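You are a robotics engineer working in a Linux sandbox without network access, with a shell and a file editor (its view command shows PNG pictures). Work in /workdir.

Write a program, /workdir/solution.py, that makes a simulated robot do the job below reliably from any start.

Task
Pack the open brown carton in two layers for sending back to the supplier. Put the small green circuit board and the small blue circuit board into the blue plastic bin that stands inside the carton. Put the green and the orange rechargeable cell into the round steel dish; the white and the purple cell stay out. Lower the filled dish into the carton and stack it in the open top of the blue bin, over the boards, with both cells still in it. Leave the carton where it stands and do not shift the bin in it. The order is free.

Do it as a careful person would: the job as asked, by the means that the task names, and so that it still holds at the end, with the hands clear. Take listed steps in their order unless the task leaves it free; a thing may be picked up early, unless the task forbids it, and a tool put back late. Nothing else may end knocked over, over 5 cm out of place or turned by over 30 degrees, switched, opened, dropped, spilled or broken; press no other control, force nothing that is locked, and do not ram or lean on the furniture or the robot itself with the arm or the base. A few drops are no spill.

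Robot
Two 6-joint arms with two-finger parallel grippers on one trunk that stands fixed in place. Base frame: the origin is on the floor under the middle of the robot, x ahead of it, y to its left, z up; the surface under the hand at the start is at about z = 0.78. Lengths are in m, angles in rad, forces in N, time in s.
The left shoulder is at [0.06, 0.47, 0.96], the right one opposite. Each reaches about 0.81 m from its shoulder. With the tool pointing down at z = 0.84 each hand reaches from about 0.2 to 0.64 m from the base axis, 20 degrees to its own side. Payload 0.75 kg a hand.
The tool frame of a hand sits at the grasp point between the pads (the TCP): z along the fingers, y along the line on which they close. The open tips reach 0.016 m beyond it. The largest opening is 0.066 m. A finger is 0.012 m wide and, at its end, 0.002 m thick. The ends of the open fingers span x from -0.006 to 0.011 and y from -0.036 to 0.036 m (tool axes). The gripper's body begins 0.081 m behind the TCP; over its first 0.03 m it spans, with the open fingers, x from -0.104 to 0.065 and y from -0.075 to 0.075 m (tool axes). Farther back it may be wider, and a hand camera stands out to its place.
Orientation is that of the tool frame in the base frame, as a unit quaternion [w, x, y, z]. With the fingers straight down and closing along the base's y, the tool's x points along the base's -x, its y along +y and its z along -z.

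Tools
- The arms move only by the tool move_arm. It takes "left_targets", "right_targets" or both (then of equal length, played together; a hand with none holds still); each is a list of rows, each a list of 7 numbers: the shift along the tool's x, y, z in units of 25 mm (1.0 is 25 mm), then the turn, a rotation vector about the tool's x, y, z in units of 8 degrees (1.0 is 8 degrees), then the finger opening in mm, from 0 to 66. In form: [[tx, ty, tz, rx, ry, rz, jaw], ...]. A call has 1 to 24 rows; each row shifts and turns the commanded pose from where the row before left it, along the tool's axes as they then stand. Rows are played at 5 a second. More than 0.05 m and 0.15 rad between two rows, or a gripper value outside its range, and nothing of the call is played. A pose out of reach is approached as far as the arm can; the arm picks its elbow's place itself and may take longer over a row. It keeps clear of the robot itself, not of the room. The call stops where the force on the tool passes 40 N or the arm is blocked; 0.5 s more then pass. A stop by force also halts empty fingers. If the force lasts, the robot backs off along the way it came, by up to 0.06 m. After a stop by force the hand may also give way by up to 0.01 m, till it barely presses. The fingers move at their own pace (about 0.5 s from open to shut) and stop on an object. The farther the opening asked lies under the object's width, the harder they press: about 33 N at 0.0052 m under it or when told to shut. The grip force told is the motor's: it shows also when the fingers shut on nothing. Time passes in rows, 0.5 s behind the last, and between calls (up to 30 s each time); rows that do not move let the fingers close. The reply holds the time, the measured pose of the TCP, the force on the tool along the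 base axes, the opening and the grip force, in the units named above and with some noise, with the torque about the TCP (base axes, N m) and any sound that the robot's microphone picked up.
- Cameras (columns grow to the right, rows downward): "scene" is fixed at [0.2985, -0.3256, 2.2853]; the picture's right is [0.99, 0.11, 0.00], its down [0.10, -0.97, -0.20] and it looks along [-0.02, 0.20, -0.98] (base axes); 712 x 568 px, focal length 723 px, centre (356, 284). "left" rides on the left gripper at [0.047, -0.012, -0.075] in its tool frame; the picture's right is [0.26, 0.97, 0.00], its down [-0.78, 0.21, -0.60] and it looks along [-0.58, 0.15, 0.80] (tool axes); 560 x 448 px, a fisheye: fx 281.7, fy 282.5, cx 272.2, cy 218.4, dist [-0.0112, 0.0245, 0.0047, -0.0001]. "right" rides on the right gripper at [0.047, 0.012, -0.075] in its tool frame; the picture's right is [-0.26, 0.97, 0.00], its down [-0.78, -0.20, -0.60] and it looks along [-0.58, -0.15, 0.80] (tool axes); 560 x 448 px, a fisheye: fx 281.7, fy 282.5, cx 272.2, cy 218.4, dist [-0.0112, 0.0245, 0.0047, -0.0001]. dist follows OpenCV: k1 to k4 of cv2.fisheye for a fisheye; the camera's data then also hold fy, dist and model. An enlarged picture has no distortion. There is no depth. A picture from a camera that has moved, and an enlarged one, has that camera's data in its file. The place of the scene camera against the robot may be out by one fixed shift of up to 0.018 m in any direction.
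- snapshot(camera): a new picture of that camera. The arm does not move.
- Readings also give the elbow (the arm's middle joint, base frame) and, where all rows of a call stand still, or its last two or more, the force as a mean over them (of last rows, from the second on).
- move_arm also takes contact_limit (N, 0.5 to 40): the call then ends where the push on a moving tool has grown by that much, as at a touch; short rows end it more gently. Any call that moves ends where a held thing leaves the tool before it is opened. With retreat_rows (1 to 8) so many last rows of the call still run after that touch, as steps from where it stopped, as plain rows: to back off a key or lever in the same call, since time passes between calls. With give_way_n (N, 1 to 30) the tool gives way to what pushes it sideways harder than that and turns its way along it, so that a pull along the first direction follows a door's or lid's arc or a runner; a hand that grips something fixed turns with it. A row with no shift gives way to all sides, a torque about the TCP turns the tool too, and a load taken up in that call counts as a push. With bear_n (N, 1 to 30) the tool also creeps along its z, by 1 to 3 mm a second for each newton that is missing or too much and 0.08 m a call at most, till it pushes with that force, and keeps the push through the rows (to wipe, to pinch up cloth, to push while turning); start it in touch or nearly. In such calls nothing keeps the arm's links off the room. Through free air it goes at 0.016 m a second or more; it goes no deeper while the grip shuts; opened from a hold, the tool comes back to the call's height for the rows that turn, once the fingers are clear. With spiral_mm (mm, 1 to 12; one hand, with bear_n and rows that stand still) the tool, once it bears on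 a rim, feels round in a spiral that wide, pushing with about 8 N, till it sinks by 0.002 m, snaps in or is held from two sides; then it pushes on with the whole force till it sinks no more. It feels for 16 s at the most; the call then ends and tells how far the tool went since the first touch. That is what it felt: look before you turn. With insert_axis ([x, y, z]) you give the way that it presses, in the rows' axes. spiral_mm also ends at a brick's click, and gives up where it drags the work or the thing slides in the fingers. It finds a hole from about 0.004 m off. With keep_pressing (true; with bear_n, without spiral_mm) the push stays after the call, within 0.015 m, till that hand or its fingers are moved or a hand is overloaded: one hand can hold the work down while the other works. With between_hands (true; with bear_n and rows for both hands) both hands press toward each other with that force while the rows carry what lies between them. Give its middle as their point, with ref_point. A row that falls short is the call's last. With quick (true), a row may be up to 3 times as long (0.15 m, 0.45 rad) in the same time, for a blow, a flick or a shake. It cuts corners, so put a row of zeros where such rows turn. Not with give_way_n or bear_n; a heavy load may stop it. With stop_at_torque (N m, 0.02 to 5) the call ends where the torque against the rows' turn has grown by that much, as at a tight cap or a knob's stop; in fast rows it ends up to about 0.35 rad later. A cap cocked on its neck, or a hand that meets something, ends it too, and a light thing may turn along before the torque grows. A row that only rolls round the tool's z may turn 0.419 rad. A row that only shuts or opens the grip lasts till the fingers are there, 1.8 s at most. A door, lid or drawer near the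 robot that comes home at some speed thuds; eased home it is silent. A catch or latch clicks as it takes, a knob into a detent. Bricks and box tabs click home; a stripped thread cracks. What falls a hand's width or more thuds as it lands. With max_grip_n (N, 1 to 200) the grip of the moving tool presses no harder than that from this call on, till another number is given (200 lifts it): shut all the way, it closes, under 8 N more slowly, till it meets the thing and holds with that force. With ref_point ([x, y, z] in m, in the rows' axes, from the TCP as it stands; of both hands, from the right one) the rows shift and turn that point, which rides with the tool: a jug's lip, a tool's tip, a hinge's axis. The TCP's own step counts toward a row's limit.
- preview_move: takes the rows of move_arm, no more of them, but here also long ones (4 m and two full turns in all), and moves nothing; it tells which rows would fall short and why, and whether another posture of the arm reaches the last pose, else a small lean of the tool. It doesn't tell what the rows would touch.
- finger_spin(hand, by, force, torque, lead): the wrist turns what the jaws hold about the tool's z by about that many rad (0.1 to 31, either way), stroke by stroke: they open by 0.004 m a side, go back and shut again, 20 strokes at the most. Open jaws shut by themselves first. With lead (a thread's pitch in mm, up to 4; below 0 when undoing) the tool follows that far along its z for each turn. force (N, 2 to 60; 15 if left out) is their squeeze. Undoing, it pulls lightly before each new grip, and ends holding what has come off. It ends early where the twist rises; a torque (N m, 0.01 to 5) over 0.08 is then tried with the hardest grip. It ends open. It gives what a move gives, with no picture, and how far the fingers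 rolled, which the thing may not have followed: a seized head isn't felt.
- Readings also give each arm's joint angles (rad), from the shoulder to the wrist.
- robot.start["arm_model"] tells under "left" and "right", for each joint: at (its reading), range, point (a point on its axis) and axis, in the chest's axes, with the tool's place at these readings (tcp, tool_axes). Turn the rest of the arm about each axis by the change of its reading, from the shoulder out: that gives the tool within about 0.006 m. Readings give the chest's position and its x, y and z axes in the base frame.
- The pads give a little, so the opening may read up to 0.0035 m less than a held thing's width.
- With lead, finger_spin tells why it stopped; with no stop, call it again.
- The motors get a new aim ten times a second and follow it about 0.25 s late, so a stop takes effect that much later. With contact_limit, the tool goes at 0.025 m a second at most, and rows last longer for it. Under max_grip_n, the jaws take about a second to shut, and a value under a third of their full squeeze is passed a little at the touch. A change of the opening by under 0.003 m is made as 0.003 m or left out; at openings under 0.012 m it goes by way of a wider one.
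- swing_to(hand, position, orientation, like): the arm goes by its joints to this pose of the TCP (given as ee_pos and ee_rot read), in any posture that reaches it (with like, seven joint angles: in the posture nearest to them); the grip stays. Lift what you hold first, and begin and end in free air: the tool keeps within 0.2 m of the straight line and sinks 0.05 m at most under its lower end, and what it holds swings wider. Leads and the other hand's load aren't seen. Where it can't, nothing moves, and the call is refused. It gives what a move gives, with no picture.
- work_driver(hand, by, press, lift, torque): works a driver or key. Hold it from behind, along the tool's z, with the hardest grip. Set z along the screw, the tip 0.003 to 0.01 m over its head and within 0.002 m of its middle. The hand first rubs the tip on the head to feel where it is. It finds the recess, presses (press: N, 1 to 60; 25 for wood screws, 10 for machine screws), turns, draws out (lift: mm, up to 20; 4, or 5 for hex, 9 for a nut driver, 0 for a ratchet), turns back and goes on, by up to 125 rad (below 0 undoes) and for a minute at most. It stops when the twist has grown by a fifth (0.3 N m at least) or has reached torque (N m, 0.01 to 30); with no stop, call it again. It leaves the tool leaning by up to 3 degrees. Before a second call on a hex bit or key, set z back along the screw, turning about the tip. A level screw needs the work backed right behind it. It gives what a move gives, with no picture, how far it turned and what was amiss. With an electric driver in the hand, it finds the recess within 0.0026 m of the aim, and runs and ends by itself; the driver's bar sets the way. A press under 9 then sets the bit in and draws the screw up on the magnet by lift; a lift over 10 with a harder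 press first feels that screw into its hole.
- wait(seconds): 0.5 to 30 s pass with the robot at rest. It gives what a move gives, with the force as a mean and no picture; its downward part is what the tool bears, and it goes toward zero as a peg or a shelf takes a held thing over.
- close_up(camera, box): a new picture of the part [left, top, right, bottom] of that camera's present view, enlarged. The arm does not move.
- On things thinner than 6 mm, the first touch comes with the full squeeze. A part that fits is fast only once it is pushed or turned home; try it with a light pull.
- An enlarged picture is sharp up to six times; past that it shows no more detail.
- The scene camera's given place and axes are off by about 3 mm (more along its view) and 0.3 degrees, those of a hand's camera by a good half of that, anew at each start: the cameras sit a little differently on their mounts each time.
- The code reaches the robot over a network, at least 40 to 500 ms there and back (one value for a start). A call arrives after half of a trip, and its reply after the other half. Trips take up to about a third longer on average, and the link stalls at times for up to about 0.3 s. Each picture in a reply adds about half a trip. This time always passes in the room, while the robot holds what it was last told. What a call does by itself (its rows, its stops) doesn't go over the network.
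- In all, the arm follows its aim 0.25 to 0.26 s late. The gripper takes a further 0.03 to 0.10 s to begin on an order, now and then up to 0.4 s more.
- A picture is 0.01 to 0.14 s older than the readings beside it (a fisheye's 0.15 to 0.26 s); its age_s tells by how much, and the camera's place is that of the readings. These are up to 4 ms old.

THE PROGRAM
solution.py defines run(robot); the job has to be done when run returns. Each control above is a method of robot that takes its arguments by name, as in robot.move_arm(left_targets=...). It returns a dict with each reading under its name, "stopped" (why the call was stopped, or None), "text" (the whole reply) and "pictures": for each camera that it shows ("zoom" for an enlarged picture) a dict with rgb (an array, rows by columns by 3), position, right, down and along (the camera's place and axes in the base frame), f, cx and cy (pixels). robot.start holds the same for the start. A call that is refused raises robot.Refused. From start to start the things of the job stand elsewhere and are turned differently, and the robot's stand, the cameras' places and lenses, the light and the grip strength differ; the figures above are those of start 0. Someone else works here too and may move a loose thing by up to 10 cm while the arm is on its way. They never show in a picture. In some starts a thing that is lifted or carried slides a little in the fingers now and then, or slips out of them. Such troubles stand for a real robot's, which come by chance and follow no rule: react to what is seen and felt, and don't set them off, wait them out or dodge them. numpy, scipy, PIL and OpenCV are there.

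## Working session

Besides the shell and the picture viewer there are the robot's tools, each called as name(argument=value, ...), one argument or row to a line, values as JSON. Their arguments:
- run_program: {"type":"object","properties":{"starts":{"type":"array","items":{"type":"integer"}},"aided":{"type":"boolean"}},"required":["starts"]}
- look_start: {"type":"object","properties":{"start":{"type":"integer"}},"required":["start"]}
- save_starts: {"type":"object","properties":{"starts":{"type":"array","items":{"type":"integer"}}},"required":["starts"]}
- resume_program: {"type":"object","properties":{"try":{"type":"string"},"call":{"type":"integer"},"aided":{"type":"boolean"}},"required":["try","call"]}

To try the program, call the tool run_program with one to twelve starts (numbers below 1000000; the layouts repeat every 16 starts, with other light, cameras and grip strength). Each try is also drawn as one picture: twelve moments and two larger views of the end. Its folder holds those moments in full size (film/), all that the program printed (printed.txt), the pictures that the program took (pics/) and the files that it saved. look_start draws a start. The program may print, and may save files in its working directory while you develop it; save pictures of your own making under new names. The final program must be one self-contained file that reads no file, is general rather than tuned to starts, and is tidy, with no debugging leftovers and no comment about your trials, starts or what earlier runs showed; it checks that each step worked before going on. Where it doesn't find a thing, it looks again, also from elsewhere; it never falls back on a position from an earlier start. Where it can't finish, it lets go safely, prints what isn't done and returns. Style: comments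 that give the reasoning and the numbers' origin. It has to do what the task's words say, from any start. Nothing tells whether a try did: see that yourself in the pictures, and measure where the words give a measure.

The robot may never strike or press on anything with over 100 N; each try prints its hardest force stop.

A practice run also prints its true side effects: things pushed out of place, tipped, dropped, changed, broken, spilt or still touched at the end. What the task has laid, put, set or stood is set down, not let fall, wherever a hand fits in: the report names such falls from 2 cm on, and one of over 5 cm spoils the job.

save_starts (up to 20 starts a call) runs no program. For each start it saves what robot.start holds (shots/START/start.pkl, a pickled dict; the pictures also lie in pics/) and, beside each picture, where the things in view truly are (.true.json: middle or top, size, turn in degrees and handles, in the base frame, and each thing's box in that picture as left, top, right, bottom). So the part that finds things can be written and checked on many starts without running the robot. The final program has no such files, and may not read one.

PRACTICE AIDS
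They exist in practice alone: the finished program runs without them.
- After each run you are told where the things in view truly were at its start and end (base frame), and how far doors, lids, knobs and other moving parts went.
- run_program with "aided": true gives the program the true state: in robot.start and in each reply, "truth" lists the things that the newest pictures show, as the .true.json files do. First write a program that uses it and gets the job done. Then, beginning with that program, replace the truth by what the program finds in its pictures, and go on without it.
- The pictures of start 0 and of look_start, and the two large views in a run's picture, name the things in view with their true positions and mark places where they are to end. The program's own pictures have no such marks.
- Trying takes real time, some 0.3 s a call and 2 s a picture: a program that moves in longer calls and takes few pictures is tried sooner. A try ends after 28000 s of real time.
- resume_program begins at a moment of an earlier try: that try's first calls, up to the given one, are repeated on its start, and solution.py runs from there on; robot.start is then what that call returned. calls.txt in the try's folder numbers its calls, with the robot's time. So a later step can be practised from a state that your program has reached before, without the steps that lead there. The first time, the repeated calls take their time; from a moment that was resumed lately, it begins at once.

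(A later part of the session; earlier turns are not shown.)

```bash
cd /workdir && cat parts/p5.py
```

```text
# ---------------------------------------------------------------- the things of the job

def tool_axes(yaw, pitch=0.0, roll=0.0):
    """Fingers down, turned by the yaw, then leant about the closing line (pitch) and across it (roll)."""
    yaw, pitch, roll = np.broadcast_arrays(yaw, pitch, roll)
    return turn(yaw[..., None] * UP) @ DOWN @ turn(pitch[..., None] * [0, 1, 0]) @ turn(roll[..., None] * [1, 0, 0])


def with_pads_at(points, axes, depth):
    """The tool poses at which the points lie midway between the pads, `depth` up from the fingertips."""
    return pose(points - axes @ [PAD_X, 0, TIP] + depth * axes[..., 2], axes)


class Thing:
    """A loose thing. `spot` is where it was last seen ("bench", "bin", "dish", "hand" or None), `frame` how it lay,
    and `arm` the one that took it last.

    Each kind tells how to find it (places, parts), its signed distance from points in its frame, and how to
    take and leave it: grips and rests turn rows of numbers, within grip_range and rest_range, into poses
    and a measure of how much each is disliked, so that a search can weigh them against the room for the hand.
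    """
    rest = 0.0          # height of its origin over what it lies on
    lead_in = 0.0       # for this last stretch the fingers come and go along their own axis, not straight down
    give = np.array([0.004, 0.0007, 0.004, 0.02, 0.2, 0.02])    # in tool axes, how far the pads let it shift and turn

    def __init__(self, name, colour=None):
        self.name, self.colour = name, colour
        self.spot = self.frame = self.arm = None
        self.tries = 0
        self.missed = []        # where a hand came for it and did not see it
        self.points = edge_points(self.solids, 0.012)

    def ruled_out(self, frame):
        """Once may be chance; where it was missed twice, something else lies that looks like it from afar."""
        return sum(np.linalg.norm(frame[:3, 3] - point) < 0.03 for point in self.missed) >= 2


class Board(Thing):
    """A circuit board. It is taken by its relay: held so, it hangs lowest, and the hand is too wide for the bin."""
    goal = "bin"
    solids = [BOARD_BODY, RELAY_BODY, TERMINAL_BODY]
    least_width = 0.015
    depth = 0.012       # the fingertips go this far down the relay's 15 mm

    def places(self, surface, spot):
        pattern = [(np.vstack([patch(0.022, 0.020, (-0.019, 0.006, BOARD[2])),
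                               patch(0.040, 0.001, (0, 0.026, BOARD[2]))]), self.colour, True),
                   (patch(0.009, 0.006, RELAY), self.colour, False)]
        if spot == "bin" and self.colour == "blue":     # blue on blue: its green terminal block tells it
            pattern += [(patch(0.012, 0.001, TERMINAL), "green", True),
                        (edge_points([rectangle(0.022, 0.010, 0)], 0.004) + TERMINAL, "green", False)]
        else:
            pattern.append((edge_points([rectangle(BOARD[0] + 0.006, BOARD[1] + 0.006, BOARD[2])], 0.005), self.colour, False))
        return surface.best_places(*surface.colour_match(pattern, np.arange(0, 360, 10) * DEG), 0.2, 0)

    def parts(self, in_sight, spot):
        def uncovered(eye, points, frame):
            return in_sight(eye, points) & ~hidden_by([RELAY_BODY, TERMINAL_BODY], frame, eye, points, 0.001)
        if self.colour == "green" or spot == "bench":
            return [Part(BOARD_PLATE, self.colour, uncovered)]
        # Against the blue bin, and with glare on it, the blue board has only plain edges and its terminal block.
        return [Part(TERMINAL_BODY, "green", lambda eye, points, frame: in_sight(eye, points)),
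                Part(BOARD_PLATE, None, uncovered) if spot == "hand" else
                Part(RELAY_BODY, None, lambda eye, points, frame: in_sight(eye, points))]

    def distance(self, points):
        return box_distance(points - UP * RELAY[2] / 2, np.r_[BOARD[:2], RELAY[2] / 2])

    # A grip's numbers: one of four sides, and the pitch.
    grip_range = [(0, 4), (-45 * DEG, 45 * DEG)]

    def grips(self, numbers):
        """Tool poses in the thing's frame, the openings to come with, and how much each grip is disliked."""
        side, pitch = np.floor(numbers[:, 0]), numbers[:, 1]
        lengthwise = side % 2 == 1
        tools = with_pads_at(RELAY - UP * self.depth / 2, tool_axes(side * np.pi / 2, pitch), self.depth / 2)
        # Crosswise, a finger must pass between the relay and a capacitor 11 mm from it.
        # From side 1 the board reaches towards the bin's end, which leaves most room for the other one.
        dislike = np.abs(pitch) / (30 * DEG) + 1.5 * ~lengthwise + 0.5 * (side == 3)
        return tools, np.where(lengthwise, 0.043, 0.030), dislike

    # x, y and yaw in the bin, the tilts about the bin's axes, and the height left to fall. The hand's rail
    # is wider than the bin and would stop on its rim 15 mm early; tilted, one end of the rail dips into
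    # the bin and the board's far end comes down on the floor.
    rest_range = [(-0.075, 0.075), (-0.03, 0.03), (-np.pi, np.pi), (-16 * DEG, 16 * DEG), (-8 * DEG, 8 * DEG), (0, 0.015)]

    def rests(self, numbers):
        x, y, yaw, about_x, about_y, fall = numbers.T
        axes = turn(np.c_[about_x, about_y, 0 * x]) @ turn(yaw[:, None] * UP)
        corners = box(*BOARD[:2], 0, 0) @ axes.swapaxes(1, 2)
        from_middle = (np.sign(x)[:, None] * (x[:, None] + corners[..., 0])).min(1)    # each keeps to its half of the bin
        dislike = ((about_x / (14 * DEG)) ** 2 + (about_y / (8 * DEG)) ** 2 + fall / 0.0015
                   + np.maximum(0.012 - from_middle, 0) / 0.003)
        return pose(np.c_[x, y, fall - corners[..., 2].min(1)], axes), dislike


class Cell(Thing):
    goal = "dish"
    solids = [CELL_BODY]
    rest = CELL_RADIUS
    least_width = 0.009

    def places(self, surface, spot):
        pattern = [(patch(0.020, 0.003, UP * CELL_RADIUS), self.colour, True),
                   (edge_points([rectangle(CELL_HALF + 0.008, CELL_RADIUS + 0.008, CELL_RADIUS)], 0.004), self.colour, False)]
        # Both ends look alike, so the yaws are counted round the last one known.
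        last = 0 if self.frame is None else yaw_of(inverse(surface.frame) @ self.frame)
        yaws = last + np.arange(-90, 90, 10) * DEG
        # The wrap's saturation is 0.7 (orange) or 0.45 (green). Its mirror image in the steel is paler, and
        # so is the brown floor beside the bench; but so is the wrap itself under glare.
        return [frame for saturation in (0.45 if self.colour == "orange" else 0.28, 0.0)
                for frame in surface.best_places(*surface.colour_match(pattern, yaws, saturation), 0.3, self.rest)]

    def parts(self, in_sight, spot):
        def stands_out(eye, points, frame):     # against the carton behind it, an orange edge doesn't
            behind = 0.02 * (self.colour == "orange" and spot == "bench")
            return in_sight(eye, points) & in_sight(eye, points + behind * unit(points - eye))
        return [Part(CELL_BODY, self.colour, stands_out)]

    def distance(self, points):
        return corner_distance(np.abs(points[..., 0]) - CELL_HALF, np.hypot(points[..., 1], points[..., 2]) - CELL_RADIUS)

    # One of four sides, the pitch and the roll. Beside a wall the hand's rail has no room across the
    # cell; then the cell is taken by its ends, with the hand leaning away.
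    grip_range = [(0, 4), (-45 * DEG, 45 * DEG), (-15 * DEG, 15 * DEG)]

    def grips(self, numbers):
        side, pitch = np.floor(numbers[:, 0]), numbers[:, 1]
        by_ends = side % 2 == 1
        roll = numbers[:, 2] * ~by_ends
        axes = tool_axes(side * np.pi / 2, pitch, roll)
        # The lowest corner of the shut fingertips comes to 1 mm over what the cell lies on.
        drop = 0.0055 * np.abs(np.sin(pitch)) + (CELL_RADIUS + 0.002) * np.abs(np.sin(roll))
        depth = (CELL_RADIUS - 0.001 - drop) / -axes[:, 2, 2]
        tools = with_pads_at(np.zeros(3), axes, depth[:, None])
        dislike = np.abs(pitch) / (30 * DEG) + np.abs(roll) / (12 * DEG) + 0.8 * by_ends
        return tools, np.where(by_ends, WIDE_OPEN, 0.034), dislike

    # x, y and yaw on the dish's floor, and how far one end is tipped down, for a hand that leans too far to fit in.
    rest_range = [(-0.035, 0.035), (-0.035, 0.035), (-np.pi, np.pi), (-25 * DEG, 25 * DEG)]

    def rests(self, numbers):
        x, y, yaw, tip = numbers.T
        fingers = self.arm.held[2, :3]      # it is round, so it may be rolled till the hand stands upright over it
        axes = turn(yaw[:, None] * UP) @ turn(tip[:, None] * [0, 1, 0]) @ turn([-np.arctan2(fingers[1], -fingers[2]), 0, 0])
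        height = CELL_RADIUS + CELL_HALF * np.abs(np.sin(tip)) + 0.001
        return pose(np.c_[x, y, height], axes), np.hypot(x, y) / 0.03 + np.abs(tip) / (6 * DEG)


class Dish(Thing):
    """The steel dish. It is pinched by its sloping wall, the fingers leaning out along it."""
    goal = "bin"
    solids = [DISH_BODY]
    least_width = 0.0012
    slope = 21 * DEG
    lead_in = 0.033
    give = np.array([0.004, 0.0012, 0.008, 0.07, 0.2, 0.05])    # its weight is far off the pads, and twists them

    def places(self, surface, spot):
        rings = [(DISH_RIM - 0.001, DISH_HEIGHT), (DISH_FLOOR_RADIUS, DISH_FLOOR)]
        return surface.best_places(*surface.ring_match(rings), 0.2, 0)

    def parts(self, in_sight, spot):
        return [Part(DISH_RIM_LINE, None, lambda eye, points, frame: in_sight(eye, points)),
                Part(DISH_FLOOR_LINE, None, lambda eye, points, frame: in_sight(eye, points) & seen_in_dish(eye, points, frame))]

    def distance(self, points, inside=False):
        share = np.clip((points[..., 2] - DISH_FLOOR) / (DISH_HEIGHT - DISH_FLOOR), -1, 1)
        out = np.hypot(points[..., 0], points[..., 1]) - DISH_FLOOR_RADIUS - share * (DISH_RIM - DISH_WALL - DISH_FLOOR_RADIUS)
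        return corner_distance(np.where(inside, -out, out - DISH_WALL), points[..., 2] - DISH_HEIGHT)

    # Where on the rim, which way round the hand is, the pitch, and how far the fingertips go down the wall's 30 mm.
    # The dish's weight levers the fingers apart, and only a deep hold is safe under a weak grip. The shallow one
    # stays above a cell that lies against the wall.
    grip_range = [(-np.pi, np.pi), (0, 2), (-25 * DEG, 25 * DEG), (0.014, 0.027)]

    def grips(self, numbers):
        azimuth, flip, pitch, depth = numbers[:, 0], np.floor(numbers[:, 1]), numbers[:, 2], numbers[:, 3:]
        axes = turn(heading(azimuth + np.pi / 2) * self.slope) @ tool_axes(azimuth + (flip - 0.5) * np.pi, pitch)
        points = (DISH_RIM - DISH_WALL / 2 - depth / 2 * np.tan(self.slope)) * heading(azimuth) + UP * (DISH_HEIGHT - depth / 2)
        dislike = np.abs(pitch) / (20 * DEG) + (0.027 - depth[:, 0]) / 0.002
        return with_pads_at(points, axes, depth / 2), np.full(len(numbers), 0.026), dislike

    # The rim is only a millimetre or two wider than the bin: if one side dips under the bin's edge, the dish falls through.
    # So it goes in level across the bin and in its middle, held towards one of the bin's ends, from where it sinks evenly.
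    # The numbers: x in the bin, which end, the hand's angle off that end, and the tilt that raises the held side.
    rest_range = [(-0.012, 0.012), (0, 2), (-30 * DEG, 30 * DEG), (0, 9 * DEG)]

    def rests(self, numbers):
        x, end, aside, tilt = numbers[:, 0], np.floor(numbers[:, 1]) * np.pi, numbers[:, 2], numbers[:, 3]
        hold = np.arctan2(*inverse(self.arm.held)[[1, 0], 3])
        axes = turn(heading(end - np.pi / 2) * tilt[:, None]) @ turn((end + aside - hold)[:, None] * UP)
        rim = np.c_[x, 0 * x, 0 * x + DISH_HEIGHT - 0.001]      # a little low, so that the bin bears it before the fingers open
        return pose(rim - DISH_HEIGHT * axes[:, :, 2], axes), (x / 0.012) ** 2 + (aside / (10 * DEG)) ** 2 + (tilt / (5 * DEG)) ** 2


def corner_distance(first, second):
    """Signed distance from a body, given those from two of its sides that meet at a right angle."""
    return np.hypot(np.maximum(first, 0), np.maximum(second, 0)) + np.minimum(np.maximum(first, second), 0)


def outline_distance(points, half):
    return corner_distance(np.abs(points[..., 0]) - half[..., 0], np.abs(points[..., 1]) - half[..., 1])


def box_distance(points, half):
    return corner_distance(outline_distance(points, half), np.abs(points[..., 2]) - half[2])


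# ---------------------------------------------------------------- what is known of the work place

# Standard deviations of what is unknown at first. The joints' offsets account for the "2 to 6 degrees"
# by which a hand lies off its readings; they leave about 1.5 mm and 0.4 degrees, which change with the posture.
OFFSET_SPREAD = np.array([1.5, 1.0, 1.0, 3.0, 2.5, 2.5]) * DEG
REST_SPREAD = np.array([0.002] * 3 + [0.5 * DEG] * 3)
SCENE_SPREAD = np.array([0.010] * 3 + [0.3 * DEG] * 3)
MOUNT_SPREAD = np.array([0.002] * 3 + [0.2 * DEG] * 3)
BOX_SPREAD = np.array([0.02, 0.02, 6 * DEG] * 2)                    # carton and bin, as the pattern search finds them
LYING_SPREAD = np.array([0.01, 0.01, 0.0004, 0.006, 0.006, 0.2])    # a thing that lies flat
STANDING_SPREAD = np.r_[LYING_SPREAD[:5], 1e-4]                     # the dish is round, so its yaw is held
HANGING_SPREAD = np.array([0.005] * 3 + [0.15, 0.15, 1e-4])         # the dish in the bin's top
# How a load may have moved between the pads since the last look: along the tool's x, along its z, and about its y.
SLIDES = [(0, 0, 0), (0, 0.006, 0), (0, 0.012, 0), (0, 0.018, 0), (0, 0.024, 0), (0.008, 0, 0), (-0.008, 0, 0),
          *((0, down, swing) for down, swing in itertools.product((0, 0.009), (0.2, -0.2, 0.4, -0.4, 0.8, -0.8)))]
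SCENE, BOXES = slice(24, 30), slice(30, 36)
WORK_AREA = (pose((0.40, 0, BENCH)), (0.32, 0.72))                  # the part of the bench that the arms reach


class Room:
    """A Kalman filter over both arms' errors, the scene camera's error and the places of carton and bin,
    and the loose things as they were last seen."""

    def __init__(self, robot):
        self.robot = robot
        self.gains = {camera: white_gains(picture["rgb"]) for camera, picture in robot.start["pictures"].items()}
        self.state = np.zeros(36)
        self.cov = np.diag(np.r_[OFFSET_SPREAD, REST_SPREAD, OFFSET_SPREAD, REST_SPREAD, SCENE_SPREAD, BOX_SPREAD] ** 2)
        self.arms = [Arm(robot, "left", self.state[:12]), Arm(robot, "right", self.state[12:24])]
        self.boards = [Board("green board", "green"), Board("blue board", "blue")]
        self.cells = [Cell("green cell", "green"), Cell("orange cell", "orange")]
        self.dish = Dish("dish")
        self.things = self.boards + self.cells + [self.dish]
        self.clutter = []

    @staticmethod
    def boxes_at(numbers):
        return flat_pose(*numbers[:2], BENCH, numbers[2]), flat_pose(*numbers[3:5], BENCH + CARD, numbers[5])

    @property
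    def carton(self):
        return self.boxes_at(self.state[BOXES])[0]
< truncated lines 254-270 >
..., a new enlarged one that reaches `half` around a point."""
        if whole is None:
            picture = self.robot.snapshot(camera="scene")["pictures"]["scene"]
        else:
            size = half * whole.focal[0] / np.linalg.norm(around - whole.frame[:3, 3]) * whole.size / whole.size[1]
            middle = np.clip(whole.pixels(around), size, whole.size - size)
            box = [int(edge) for edge in (*(middle - size), *(middle + size))]
            picture = self.robot.close_up(camera="scene", box=box)["pictures"]["zoom"]
        view = View(picture, self.gains["scene"])
        return self.attach(view, view.frame, np.eye(36)[SCENE])

    def hand_view(self, arm):
        view = View(self.robot.snapshot(camera=arm.side)["pictures"][arm.side], self.gains[arm.side])
        camera = inverse(arm.read) @ view.frame
        fingers = [pose((0, side * arm.opening / 2, 0)) for side in FINGERS]
        if arm.mount is None and arm.load is None:
            # Grasps hang on where the camera sits against the fingers, and the picture shows that.
            outlines = [Part(Line(FINGER_OUTLINE * [1, side, 1], closed=False), "dark") for side in FINGERS]
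            fit = Fit(view, outlines, lambda x: (nudged(camera, x), fingers), MOUNT_SPREAD, 0.06)
            arm.mount = fit.x if min(fit.found) > 0.8 else None
        view.frame = camera if arm.mount is None else nudged(camera, arm.mount)
        for solid, frame in zip(FINGERS.values(), fingers):
            view.cover(solid, frame, 4)
        rows, columns = np.indices(view.blind.shape)
        view.blind[np.hypot(columns - view.centre[0], rows - view.centre[1]) > 1.12 * view.focal[0]] = 1    # the lens's rim
        view.frame = arm.read @ view.frame

        # What the joints' offsets don't explain is forgotten as the hand moves on.
        first = 12 * self.arms.index(arm)
        rest = slice(first + 6, first + 12)
        kept = np.ones(36)
        kept[rest] = 0.9 * np.exp(-gap(arm.last_look, arm.read) / 0.15)
        arm.last_look = arm.read
        self.state *= kept
        self.cov *= np.outer(kept, kept)
        self.cov[rest, rest] += np.diag((1 - kept[rest] ** 2) * REST_SPREAD ** 2)
        rates = np.zeros((6, 36))
        rates[:, first:first + 12] = np.hstack([arm.linkage(arm.read)[1], np.eye(6)])
        return self.attach(view, arm.read, rates)

    def learn(self, view, rates, fit):
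        """Take a fit into the filter, if it is plausible. Its first numbers are the change of rates @ state."""
        prior, count = rates @ self.cov @ rates.T, len(rates)
        if fit.x[:count] @ np.linalg.solve(prior, fit.x[:count]) > 40:
            return False
        gain = self.cov @ rates.T @ np.linalg.inv(prior)
        self.state += gain @ fit.x[:count]
        self.cov += gain @ (fit.cov[:count, :count] - prior) @ gain.T
        view.frame = view.camera(0)
        return True

    def sight_reach(self, view, distance):
        """The angle by which something at that distance may lie off its expected place in the view."""
        spread = np.sqrt(np.diag(view.rates @ self.cov @ view.rates.T))
        return 2.5 * np.hypot(spread[:3].max() / distance, spread[3:].max())

    # ------------ carton and bin

    def fit_boxes(self, view, reach):
        """Fit the carton's outline and the bin's rim. The bin's front is cut low, so its rim ends there."""
        def rim_in_sight(eye, points, frame):
            return self.sight("carton")(eye, points) & (place(inverse(frame), points)[:, 0] > -0.095)

        def build(x):
            return view.camera(x[:6]), self.boxes_at(self.state[BOXES] + x[6:])

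        rates = np.vstack([view.rates, np.eye(36)[BOXES]])
        parts = [Part(CARTON_BODY, "orange"), Part(BIN_RIM, "blue", rim_in_sight)]
        return rates, Fit(view, parts, build, rates @ self.cov @ rates.T, reach)

    def see_boxes(self, view):
        """Correct the camera by the carton and the bin. Whether they were seen, and where they should be."""
        rates, fit = self.fit_boxes(view, min(self.sight_reach(view, 0.2) + 0.02, 0.2))
        return fit.share > 0.6 and fit.share * sum(fit.shown) > 12 and self.learn(view, rates, fit)

    def find_boxes(self, whole):
        """Find the carton by its brown rim round the blue bin, in the scene camera's picture."""
        surface = Surface(whole, *WORK_AREA, lambda eye, points: True)
        pattern = [(patch(0.10, 0.06, UP * 0.11), "blue", True), (edge_points([BIN_RIM], 0.01), "blue", True),
                   (edge_points([rectangle(*(CARTON - [CARD, CARD, 0]))], 0.01), "orange", True)]
        for frame in surface.best_places(*surface.colour_match(pattern, np.arange(-90, 90, 5) * DEG), 0.1, 0):
            self.state[BOXES] = [*frame[:2, 3], yaw_of(frame)] * 2
            self.cov[BOXES, :] = self.cov[:, BOXES] = 0
            self.cov[BOXES, BOXES] = np.diag(BOX_SPREAD ** 2)
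            view = self.scene_view(whole, frame[:3, 3] + UP * 0.12, 0.2)
            rates, fit = self.fit_boxes(view, 0.02)
            if min(fit.found) > 0.6 and self.learn(view, rates, fit):
                whole.frame = whole.camera(0)
                return True
        return False

    # ------------ loose things

    def sight(self, spot, thing=None):
        """A test for which points at the spot an eye can see."""
        def in_sight(eye, points):
            if spot == "dish":
                return seen_in_dish(eye, points, self.dish.frame) & self.sight(self.dish.spot, self.dish)(eye, points)
            if spot == "hand":
                return np.ones(points.shape[:-1], bool)
            if spot == "bench":
                seen = ~hidden_by([CARTON_BODY], self.carton, eye, points)
            else:
                seen = seen_in_box(eye, points, self.carton, *(CARTON - [CARD, CARD, 0]))
            if spot == "bin" and thing is not self.dish:
                seen &= seen_in_box(eye, points, self.bin, *BIN_TOP_INSIDE, BIN[2])
            if thing is not self.dish and self.dish.spot in ("bench", "bin"):
                seen &= ~hidden_by(self.dish.solids, self.dish.frame, eye, points)
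            return seen
        return in_sight

    def support(self, spot, thing):
        """The frame of what the thing would lie on at the spot, and the half sizes of the area to search there."""
        if spot == "bench":
            return WORK_AREA
        if spot == "dish":
            return self.dish.frame @ pose(UP * DISH_FLOOR), (0.10, 0.10)
        return self.bin @ pose(UP * (DISH_SEAT if thing is self.dish else BIN_FLOOR)), (0.17, 0.13)

    def lies_in(self, spot, frame):
        """Whether a thing's middle at that frame is within the spot's walls."""
        if spot == "dish":
            return np.linalg.norm(place(inverse(self.dish.frame), frame[:3, 3])[:2]) < DISH_FLOOR_RADIUS
        if spot == "bin":
            return outline_distance(place(inverse(self.bin), frame[:3, 3]), BIN_FLOOR_INSIDE) < 0
        return outline_distance(place(inverse(self.carton), frame[:3, 3]), CARTON) > 0

    def spots(self, thing):
        """Where the thing may be, the likeliest first."""
        spots = ["bench"] if thing.goal == "dish" and self.dish.spot in (None, "hand") else ["bench", thing.goal]
        return sorted(spots, key=lambda spot: spot != thing.spot)

    def carried(self, thing):
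        return thing.spot == "hand" or (thing.spot == "dish" and self.dish.spot == "hand")

    def done(self, thing):
        if thing is not self.dish or thing.spot != "bin":
            return thing.spot == thing.goal
        # Seated, the dish hangs by its sloping wall on the bin's two long sides, and keeps any tilt that it is left with.
        # The hand gets it level to about 3 degrees; with each go a degree more is accepted, so that there is an end to it.
        seat = inverse(self.support("bin", thing)[0]) @ thing.frame
        return seat[2, 2] > np.cos((3 + thing.tries) * DEG) and (np.abs(seat[:3, 3]) < [0.03, 0.012, 0.01]).all()

    def candidates(self, view, thing, spot, around=None):
        frame, half = self.support(spot, thing)
        if around is not None and spot == "bench":
            frame, half = pose((*around[:2], BENCH)), (0.2, 0.2)    # it may have been moved by 0.1 m
        places = thing.places(Surface(view, frame, half, self.sight(spot, thing)), spot)
        return [frame for frame in places if self.lies_in(spot, frame)]

    def locate(self, view, thing, spot, around=None, learn=True):
        """Look for the thing at the spot; where it is found, note its frame. It helps to place the camera, too."""
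        parts = thing.parts(self.sight(spot, thing), spot)
        own = LYING_SPREAD if thing is not self.dish else STANDING_SPREAD if spot == "bench" else HANGING_SPREAD
        spread = block_diag(view.rates @ self.cov @ view.rates.T * (1 if learn else 1e-6), np.diag(own ** 2))
        starts, fits = self.candidates(view, thing, spot, around), []
        if thing.spot == spot and learn:        # also as it was last, but lying flat
            support = self.support(spot, thing)[0]
            last = inverse(support) @ thing.frame
            starts.append(support @ flat_pose(*last[:2, 3], thing.rest, yaw_of(last) * (thing is not self.dish)))
        for frame in starts:
            def build(x):
                return view.camera(x[:6]), [frame @ nudged(np.eye(4), x[6:])] * len(parts)

            fit = Fit(view, parts, build, spread, 0.008 / np.linalg.norm(frame[:3, 3] - view.frame[:3, 3]))
            if fit.share * sum(fit.shown) >= (11 if learn else 22):     # fewer edge points could be anything's
                fits.append(fit)
                if fit.share > 0.85:
                    break
        # On the white bench a coloured thing shows nearly all its outline; steel, the bin's shade and
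        # the mirror images in the dish hide some of it.
        least = 0.5 if spot == "dish" else 0.75 if spot == "bench" and thing.colour else 0.6
        for fit in sorted(fits, key=lambda fit: -fit.share):
            if fit.share > least and (self.learn(view, view.rates, fit) if learn else not thing.ruled_out(fit.frames[0])):
                self.note(thing, spot, fit.frames[0])
                return True
        return False

    def note(self, thing, spot, frame):
        for cell in self.cells:
            if thing is self.dish and cell.spot == "dish":
                cell.frame = frame @ inverse(thing.frame) @ cell.frame
        thing.spot, thing.frame = spot, frame

    def see_load(self, view, arm):
        """Measure how the thing hangs in the hand, and then mark it as in the way. Whether it was seen."""
        parts = arm.load.parts(self.sight("hand"), "hand")
        tool, gripped = arm.tool, inverse(arm.grip @ PADS)

        def fit_near(slide, spread, reach, start=None):
            def build(x):
                return view.frame, [tool @ nudged(PADS, slide + x) @ gripped] * len(parts)
            return Fit(view, parts, build, spread, reach, start)

        def worth(fit):     # a fit far from the last one has to be clearly better: the bin has edges, too
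            return fit.share - min(10 * gap(tool @ arm.held, fit.frames[0]), 0.12)

        fits = [fit_near(arm.slide, arm.load.give / 5, 0.015)]      # mostly it has not moved
        for aside, down, swing in SLIDES:
            if fits[-1].share > 0.9:
                break
            start = arm.slide + [aside, 0, down, 0, swing, 0]
            slid = start * [1, 0, start[2] > 0, 0, 1, 0] * (np.abs(start) > arm.load.give)      # the rest is scatter
            fits.append(fit_near(slid, arm.load.give, 0.045, start - slid))
        fit = max(fits, key=worth)
        seen = sum(fit.shown) >= 12 and worth(fit) > 0.55
        if seen:
            arm.held = inverse(tool) @ fit.frames[0]
        for solid in arm.load.solids:
            view.cover(solid, tool @ arm.held, 6)
        return seen

    # ------------ room for the hand

    def map_clutter(self, whole):
        """Guess where other things stand: what is dark or strongly coloured on the white bench and not ours.
        One picture gives no heights, so a thing is taken to be as tall as it is wide, twice over."""
        def not_ours(eye, points):
            return ~np.any([hidden_by(solids, frame, eye, points, 0.008) for solids, frame in
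                            [([CARTON_BODY], self.carton)] + [(t.solids, t.frame) for t in self.things if t.spot]], 0)

        hsv, seen = Surface(whole, WORK_AREA[0], np.add(WORK_AREA[1], 0.1), not_ours).layer(whole.hsv, 0)
        taken = seen & ((hsv[..., 2] < 0.4 * np.percentile(hsv[..., 2], 80)) | (hsv[..., 1] > 0.45))
        depth = GRID * cv2.distanceTransform(taken.astype(np.uint8), cv2.DIST_L2, 5)
        self.clutter = [(4 * radius, GRID * cv2.distanceTransform((depth < radius).astype(np.uint8), cv2.DIST_L2, 5) - radius)
                        for radius in (0.006, 0.012, 0.022, 0.04)]

    def clutter_distance(self, points):
        cells = np.rint((points[..., :2] - WORK_AREA[0][:2, 3] + np.add(WORK_AREA[1], 0.1)) / GRID).astype(int)
        cells = np.clip(cells, 0, np.array(self.clutter[0][1].shape) - 1)
        return np.min([np.maximum(away[cells[..., 0], cells[..., 1]], points[..., 2] - BENCH - height)
                       for height, away in self.clutter], 0).min(-1)

    def clearance(self, points, tcp, ignore=()):
        """For each set of points, its least distance from carton, bin and things. A box that the TCP is
        over counts as solid outside its opening, any other as solid all through: thin walls are easily missed."""
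        local = place(inverse(self.carton), points)
        inside = outline_distance(place(inverse(self.carton), tcp), CARTON)[:, None] < 0
        out = outline_distance(local, CARTON)
        over = local[..., 2] - CARTON[2] + inside * np.maximum(out, 0) / 2      # the rail's end may hang over the rim
        least = corner_distance(np.where(inside, -out - CARD, out), over).min(-1)
        if inside.any() and "bin" not in ignore:
            local = place(inverse(self.bin), points)
            half = BIN_FLOOR_INSIDE + np.clip(local[..., 2:] / BIN[2], 0, 1) * (BIN_TOP_INSIDE - BIN_FLOOR_INSIDE)
            to_bin = corner_distance(-outline_distance(local, half), local[..., 2] - BIN[2]).min(-1)
            least = np.where(inside[:, 0], np.minimum(least, to_bin), least)
        for thing in self.things:
            if self.carried(thing) or thing.spot is None or thing in ignore:
                continue
            if np.linalg.norm(tcp - thing.frame[:3, 3], axis=1).min() > 0.25:
                continue
            local = place(inverse(thing.frame), points)
            if thing is self.dish:
                over = np.linalg.norm(place(inverse(thing.frame), tcp)[:, None, :2], axis=-1) < DISH_RIM
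                least = np.minimum(least, thing.distance(local, over).min(-1))
            else:
                least = np.minimum(least, thing.distance(local).min(-1))
        return least
```

```bash
cd /workdir && cat parts/p1.py parts/p2.py parts/p4.py
```

```text
"""Pack the carton in two layers: both circuit boards into the bin, the green and the orange cell into the
steel dish, and the dish into the bin's open top.

Seeing. The things' shapes are known, so each is found by a pattern search and then placed by fitting its
outline to the picture: roughly in the scene camera's, exactly in a hand camera's. The hands lie some degrees
off their readings, so the same fits also feed a Kalman filter over the joints' offsets.

Moving. The hand is wider than the bin and hardly clears the carton. Each grasp and each place is therefore
searched for with a model of the hand, approached by stages with a look at each, and checked afterwards.

Trouble. Whatever goes amiss (a thing has been moved, has slid in the fingers or has dropped) raises a Setback.
The hands are then freed, everything is looked at anew, and the job goes on with what is not yet in its place.
"""
import itertools

import cv2
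import numpy as np
from scipy.linalg import block_diag
from scipy.spatial import ConvexHull
from scipy.spatial.transform import Rotation

DEG = np.pi / 180
UP = np.array([0.0, 0.0, 1.0])
DOWN = np.diag([-1.0, 1.0, -1.0])       # the tool's axes with the fingers straight down


class Setback(Exception):
    """A step did not work out; the job goes on from a fresh look at everything."""


# ---------------------------------------------------------------- poses (4 x 4 matrices)

def turn(vector):
    vector = np.array(vector, float)
    return Rotation.from_rotvec(vector.reshape(-1, 3)).as_matrix().reshape(vector.shape + (3,))


def turn_vector(matrix):
    return Rotation.from_matrix(matrix).as_rotvec()


def pose(position=(0, 0, 0), axes=np.eye(3)):
    """A frame, or a stack of frames where the position or the axes are stacks."""
    position = np.asarray(position, float)
    out = np.zeros(np.broadcast_shapes(position.shape[:-1], axes.shape[:-2]) + (4, 4))
    out[..., :3, :3], out[..., :3, 3], out[..., 3, 3] = axes, position, 1
    return out


def flat_pose(x, y, z, yaw):
    return pose((x, y, z), turn(UP * yaw))


def yaw_of(frame):
    return np.arctan2(frame[1, 0], frame[0, 0])


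def place(frame, points):
    """Points given in the frame, in base axes; a stack of frames gives a stack of point sets."""
    origin = frame[:3, 3] if frame.ndim == 2 else frame[..., None, :3, 3]
    return np.asarray(points) @ frame[..., :3, :3].swapaxes(-1, -2) + origin


def inverse(frame):
    return pose(-frame[:3, :3].T @ frame[:3, 3], frame[:3, :3].T)


def shifted(frame, shift):
    return pose(frame[..., :3, 3] + shift, frame[..., :3, :3])


def nudged(frame, change):
    """The frame shifted by change[:3] and turned about its own origin by change[3:], in base axes."""
    return pose(frame[..., :3, 3] + change[..., :3], turn(change[..., 3:]) @ frame[..., :3, :3])


def change_between(first, second):
    return np.r_[second[:3, 3] - first[:3, 3], turn_vector(second[:3, :3] @ first[:3, :3].T)]


def gap(first, second):
    """How far two frames are apart, in m; a turn counts as the way of a point 5 cm out."""
    return np.linalg.norm(change_between(first, second) * [1, 1, 1, 0.05, 0.05, 0.05])


def unit(vector):
    return vector / (np.linalg.norm(vector, axis=-1, keepdims=True) + 1e-12)


def angle_about(axis, first, second):
    return np.arctan2((np.cross(first, second) * axis).sum(-1), (first * second).sum(-1))


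def heading(angle):
    return np.stack([np.cos(angle), np.sin(angle), np.zeros_like(angle)], -1)


def wrapped(angle):
    return (angle + np.pi) % (2 * np.pi) - np.pi


def combinations(*values):
    return np.array(list(itertools.product(*values)), float)


def circle(radius, z, count):
    return radius * heading(np.arange(count) * 2 * np.pi / count) + z * UP


# ---------------------------------------------------------------- shapes
# Sizes in m, measured on enlarged pictures of the things. Each thing's origin is the middle
# of its foot; a cell's is its centre, with its axis along x.

BENCH = 0.78                                    # height of the bench, from the robot's description
CARTON = np.array([0.125, 0.105, 0.180])        # half length, half width, height
CARD = 0.004                                    # thickness of the carton's walls and floor
BIN = np.array([0.1175, 0.075, 0.125])          # half length and half width at the rim, height
BIN_TOP_INSIDE = np.array([0.105, 0.0715])      # free half sizes at the rim (a ledge takes some length)
BIN_FLOOR_INSIDE = np.array([0.107, 0.064])     # and at the floor: the walls slope
BIN_FLOOR = 0.004
BOARD = np.array([0.045, 0.030, 0.007])         # half length, half width, height of its face on the spacers
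RELAY = np.array([0.0222, 0.0116, 0.022])       # middle of the relay's top on the board
RELAY_HALF = np.array([0.0125, 0.0095])
TERMINAL = np.array([-0.0015, -0.0235, 0.0175]) # and of the terminal block's, which is green on both boards
CELL_HALF, CELL_RADIUS = 0.024, 0.007           # of its coloured wrap; the button stands 2 mm out
DISH_RIM, DISH_HEIGHT = 0.075, 0.042            # radius and height of the rim
DISH_FLOOR_RADIUS, DISH_FLOOR = 0.0628, 0.014   # the floor stands this high on the dish's foot
DISH_WALL = 0.0036                              # thickness of its wall
DISH_FOOT_RADIUS = 0.045
DISH_SEAT = 0.088                               # its foot's height in the bin's frame when it hangs in the bin's top


class Solid:
    """A convex body: it hides what lies behind it, and its outline can be fitted to a picture."""

    def __init__(self, points, bare_ends=False):
        hull = ConvexHull(points)
        self.points, self.middle = points, points.mean(0)
        self.planes = np.unique(hull.equations.round(9), axis=0)
        self.triangles = points[hull.simplices]
        edges = np.array([(*np.intersect1d(hull.simplices[a], hull.simplices[b]), a, b)
                          for a, near in enumerate(hull.neighbors) for b in near
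                          if a < b and hull.equations[a, :3] @ hull.equations[b, :3] < 0.9999])
        self.ends, self.faces = points[edges[:, :2]], hull.equations[edges[:, 2:]]
        self.coloured = (np.abs(self.faces[..., 0]) < 0.99) | (not bare_ends)

    def outline(self, eye):
        """The edges round the coloured faces that the eye sees."""
        facing = (self.faces[..., :3] @ eye + self.faces[..., 3] > 0) & self.coloured
        return self.ends[facing[:, 0] != facing[:, 1]]

    def hides(self, eye, points, margin):
        """Whether the sight lines to the points pass through the body, grown by the margin."""
        height = self.planes[:, :3] @ eye + self.planes[:, 3] - margin
        rate = (points - eye) @ self.planes[:, :3].T
        crossing = -height / np.where(np.abs(rate) < 1e-12, 1e-12, rate)
        enter = np.where(rate < 0, crossing, 0.0).max(-1)
        leave = np.where(rate >= 0, crossing, 1.0).min(-1)
        return np.maximum(enter, 0) < np.minimum(leave, 1)


class Line:
    """A curve through the points, such as a rim."""

    def __init__(self, points, closed=True):
        self.middle = points.mean(0)
        self.ends = np.stack([points, np.roll(points, -1, 0)], 1)[:None if closed else -1]

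    def outline(self, eye):
        return self.ends


def box(half_x, half_y, low, high):
    return combinations((-half_x, half_x), (-half_y, half_y), (low, high))


def rectangle(half_x, half_y, z):
    return Line(combinations((-half_x, half_x), (-half_y, half_y), (z,))[[0, 1, 3, 2]])


def edge_points(shapes, spacing):
    """Points along all edges of the shapes."""
    points = np.vstack([np.linspace(first, second, int(np.linalg.norm(second - first) / spacing) + 2)
                        for shape in shapes for first, second in shape.ends])
    return np.unique(points.round(5), axis=0)


def patch(half_x, half_y, middle):
    """Points that cover a level rectangle."""
    return combinations(np.linspace(-half_x, half_x, 9), np.linspace(-half_y, half_y, 5), (0,)) + middle


CARTON_BODY = Solid(box(*CARTON[:2], 0, CARTON[2]))
BIN_RIM = rectangle(*BIN)
BOARD_PLATE = Solid(box(*BOARD[:2], BOARD[2] - 0.0016, BOARD[2]))
BOARD_BODY = Solid(box(*BOARD[:2], 0, BOARD[2]))
RELAY_BODY = Solid(box(*RELAY_HALF, BOARD[2], RELAY[2]) + RELAY * [1, 1, 0])
TERMINAL_BODY = Solid(box(0.0155, 0.0035, BOARD[2], TERMINAL[2]) + TERMINAL * [1, 1, 0])
CELL_BODY = Solid(np.vstack([circle(CELL_RADIUS, z, 12) for z in (-CELL_HALF, CELL_HALF)])[:, [2, 0, 1]], bare_ends=True)
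DISH_RIM_LINE = Line(circle(DISH_RIM, DISH_HEIGHT + 0.0007, 72))     # its rolled edge stands a little proud
DISH_FLOOR_LINE = Line(circle(DISH_FLOOR_RADIUS, DISH_FLOOR, 72))
DISH_BODY = Solid(np.vstack([circle(DISH_RIM, DISH_HEIGHT, 16), circle(DISH_FLOOR_RADIUS + DISH_WALL, DISH_FLOOR - 0.002, 16),
                             circle(DISH_FOOT_RADIUS, 0, 16)]))

# The hand, in tool axes, from enlarged side views of the gripper; they agree with the robot's description.
WIDE_OPEN = 0.066       # the largest opening
TIP = 0.016             # the fingertips reach this far beyond the TCP
PAD_X = 0.004           # the middle of the pads lies this far off the TCP along the tool's x
PADS = pose((PAD_X, 0, TIP - 0.005))    # a load turns about this point when it swings
# The finger on the +y side, its pad at y = 0. It widens from 11 x 2 mm at the tip to 56 x 27 mm at its root.
FINGER = np.vstack([combinations((PAD_X - wide, PAD_X + wide), (inner, outer), (z,)) for z, wide, inner, outer in
                    ((TIP, 0.0055, 0.0, 0.002), (-0.030, 0.020, 0.003, 0.023), (-0.052, 0.028, 0.005, 0.027),
                     (-0.072, 0.022, 0.005, 0.027))])
FINGERS = {side: Solid(FINGER * [1, side, 1]) for side in (-1, 1)}
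# Its outline near the tip, as the hand's camera sees it.
FINGER_OUTLINE = np.array([(-0.0149, 0.0037, -0.0218), (-0.0012, 0, TIP), (0.009, 0, TIP), (0.0152, 0.0161, -0.017)])
HAND_BODY = [Solid(points) for points in (
    combinations((-0.018, 0.018), (-0.075, 0.075), (-0.072, -0.100)),           # the fingers' rail
    combinations((-0.040, 0.032), (-0.045, 0.045), (-0.085, -0.105)),           # and its back
    combinations((0.020, 0.065), (-0.024, 0.024), (-0.070, -0.098)),            # the camera
    combinations((-0.042, 0.022), (-0.030, 0.030), (-0.100, -0.225)),           # the wrist
    combinations((-0.070, -0.030), (-0.020, 0.020), (-0.112, -0.135)),          # a bracket, and the block on it
    np.array([(x, y, z) for y in (-0.023, 0.023)
              for x, z in ((-0.106, -0.094), (-0.117, -0.116), (-0.075, -0.136), (-0.064, -0.113))]))]
HAND_POINTS = edge_points(HAND_BODY, 0.012)
FINGER_POINTS = edge_points([FINGERS[1]], 0.012)


def finger_points(opening):
    """Points on both fingers' edges; a stack of openings gives a stack of them."""
    one = FINGER_POINTS + np.asarray(opening)[..., None, None] * [0, 0.5, 0]
    return np.concatenate([one, one * [1, -1, 1]], -2)


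# ---------------------------------------------------------------- the arms
# The six joints, in the order used here: base, shoulder, elbow, forearm roll, wrist pitch, wrist roll.

# Friction lets a joint rest short of its aim, whichever way it went. From commanded against read angles:
# this much, and at shoulder and elbow more for each metre that the wrist is out, as their load grows.
DEAD_BAND = np.array([0.15, 0.35, 0.2, 0.1, 0.1, 0.1]) * DEG
DEAD_BAND_GROWTH = np.array([0, 1.8, 0.6, 0, 0, 0]) * DEG
# The angles that plans keep to. They lie inside the joints' ranges, and away from the stretched elbow
# and the straight wrist, where the joints swing widely for small moves. The elbow's upper end keeps
# the hand off the arm's own base.
LOWEST = np.array([-np.pi, -2.6, 0.55, -1.3, 0.35, -2.8])
HIGHEST = np.array([np.pi, -0.2, 2.5, 1.3, 2.1, 2.8])


class Arm:
    """One arm. `read` is the tool's pose by the motors, `tool` its true pose as far as that is known."""

    def __init__(self, robot, side, errors):
        self.robot, self.side = robot, side
        model = robot.start["arm_model"][side]
        shoulder, elbow, wrist = np.array(model["point"])[[1, 3, 5]]
        self.shoulder = place(pose(robot.start["chest position"], np.array(robot.start["chest axes"]).T), shoulder)
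        self.upper, self.fore, self.hand = np.linalg.norm([elbow - shoulder, wrist - elbow, model["tcp"] - wrist], axis=1)
        self.camera_side = 1 if side == "right" else -1     # along the tool's y
        self.errors = errors            # the six joints' offsets, then the shift and turn that they leave unexplained
        self.mount = None               # how the camera sits off its nominal place, once measured
        self.play = np.zeros(6)         # how far each joint's aim is ahead of it
        self.jaw = WIDE_OPEN            # the opening that is asked for
        self.load = None                # the thing in the hand,
        self.grip = None                # the tool's pose in its frame as planned,
        self.held = None                # its frame in the tool's as last seen,
        self.width = None               # the opening at which it was gripped,
        self.taken = None               # and from which spot, with which pose of the tool
        self.note(robot.start)
        self.last_look = self.read

    def note(self, reply):
        w, x, y, z = reply[self.side + "_ee_rot"]
        self.read = pose(reply[self.side + "_ee_pos"], Rotation.from_quat([x, y, z, w]).as_matrix())
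        self.opening = reply[self.side + "_opening"]

    def linkage(self, tool):
        """The joints' angles for a pose (or a stack of them), elbow up, and the tool's shift and turn per joint."""
        tcp, along = tool[..., :3, 3], tool[..., :3, 2]
        wrist = tcp - self.hand * along
        out = wrist - self.shoulder
        span = np.linalg.norm(out, axis=-1)
        bearing = np.arctan2(out[..., 1], out[..., 0])
        across = heading(bearing + np.pi / 2)
        rise = np.arctan2(out[..., 2], np.hypot(out[..., 0], out[..., 1])) + np.arccos(np.clip(
            (self.upper ** 2 + span ** 2 - self.fore ** 2) / (2 * self.upper * span), -1, 1))
        upper = np.cos(rise)[..., None] * heading(bearing) + np.sin(rise)[..., None] * UP
        elbow = self.shoulder + self.upper * upper
        fore = unit(wrist - elbow)
        hinge = unit(np.cross(fore, along))
        angles = np.stack([bearing, -rise, angle_about(across, upper, fore), angle_about(fore, across, hinge),
                           angle_about(hinge, fore, along), angle_about(along, hinge, tool[..., :3, 1])], -1)
        axes = np.stack(np.broadcast_arrays(UP, across, across, fore, hinge, along), -2)
        pivots = np.stack(np.broadcast_arrays(self.shoulder, self.shoulder, elbow, wrist, wrist, wrist), -2)
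        return angles, np.concatenate([np.cross(axes, tcp[..., None, :] - pivots), axes], -1).swapaxes(-1, -2)

    def error_at(self, read):
        return self.linkage(read)[1] @ self.errors[:6] + self.errors[6:]

    @property
    def tool(self):
        return nudged(self.read, self.error_at(self.read))

    @property
    def slide(self):
        """How the load has shifted and turned from its planned place between the pads, in tool axes."""
        return change_between(PADS, self.held @ self.grip @ PADS)

    def reading_for(self, tool):
        read = tool
        for _ in range(3):
            read = nudged(tool, -self.error_at(read))
        return read

    def strain(self, tools):
        """How far the poses take the worst joint beyond the angles that plans keep to; below 0 within them."""
        angles = self.linkage(self.reading_for(tools))[0]
        return np.maximum(LOWEST - angles, angles - HIGHEST)[..., 1:].max(-1)

    def within_reach(self, path):
        """The poses, each leant towards the shoulder as little as it takes to keep the elbow bent."""
        away = np.cross(UP, unit((self.shoulder - path[:, :3, 3]) * [1, 1, 0]))
        leans = np.arange(0, 30)[:, None, None] * DEG * np.c_[0 * away, away]
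        options = nudged(path, leans)
        bent = self.linkage(self.reading_for(options))[0][..., 2] >= LOWEST[2] - 0.05
        return options[bent.argmax(0), np.arange(len(path))]

    def between(self, first, second, step):
        """Poses along the straight way. The yaw is counted from the arm's bearing, so the wrist never winds up."""
        ends = []
        for tool in (first, second):
            bearing = self.linkage(tool)[0][0]
            lean = np.cross(-UP, tool[:3, 2])
            lean = unit(lean) * np.arctan2(np.linalg.norm(lean), -tool[2, 2])
            ends.append(np.r_[tool[:3, 3], lean, bearing + wrapped(yaw_of(turn(-lean) @ tool[:3, :3] @ DOWN) - bearing)])
        way = ends[1] - ends[0]
        count = int(np.ceil(max(np.linalg.norm(way[:3]), 0.22 * np.linalg.norm(way[3:]), 1e-6) / step))
        mixed = ends[0] + np.arange(1, count + 1)[:, None] / count * way
        return pose(mixed[:, :3], turn(mixed[:, 3:6]) @ turn(mixed[:, 6:] * UP) @ DOWN)

    def follow(self, path):
        """Go through the true poses, each joint aimed ahead by its dead band. Gives why it stopped, or None."""
        path = np.concatenate([self.read[None], self.reading_for(path)])
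        angles, rates = self.linkage(path)
        out = np.linalg.norm((path[:, :3, 3] - self.hand * path[:, :3, 2] - self.shoulder)[:, :2], axis=1)
        bands, plays = DEAD_BAND + out[:, None] * DEAD_BAND_GROWTH, [self.play]
        for moved, band in zip(wrapped(np.diff(angles, axis=0)), bands[1:]):
            # A joint is swung through its band only for a real move, not for one as small as the arm's scatter.
            plays.append(np.clip(plays[-1] + 5 * moved, -band, band))
        aims = nudged(path, (rates @ np.array(plays)[..., None])[..., 0])
        rows = []
        for first, second in zip(aims, aims[1:]):
            step = change_between(np.eye(4), inverse(first) @ second)
            parts = int(max(np.linalg.norm(step[:3]) / 0.048, np.linalg.norm(step[3:]) / 0.145)) + 1    # a row's limits
            rows += [np.r_[turn(-step[3:] * i / parts) @ step[:3] / 0.025, step[3:] / (8 * DEG)] / parts for i in range(parts)]
        stopped = self.send(rows + [np.zeros(6)])
        self.play = np.zeros(6) if stopped else plays[-1]
        return stopped

    def ease(self, goal):
        """Take back the part of the last move that the tool could not follow, and with it the push."""
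        shift = self.read[:3, :3].T @ (self.tool[:3, 3] - goal[:3, 3])
        self.send([np.r_[shift / 0.025, 0, 0, 0], np.zeros(6)])

    def send(self, rows):
        for at in range(0, len(rows), 24):
            targets = [[*map(float, row), 1000 * float(self.jaw)] for row in rows[at:at + 24]]
            reply = self.robot.move_arm(**{self.side + "_targets": targets})
            self.note(reply)
            if reply["stopped"]:
                return reply["stopped"]
        return None

    def set_jaw(self, opening):
        """Open or shut the fingers with the arm at rest; they take up to a second."""
        self.jaw = opening
        self.send([np.zeros(6)] * 4)
```

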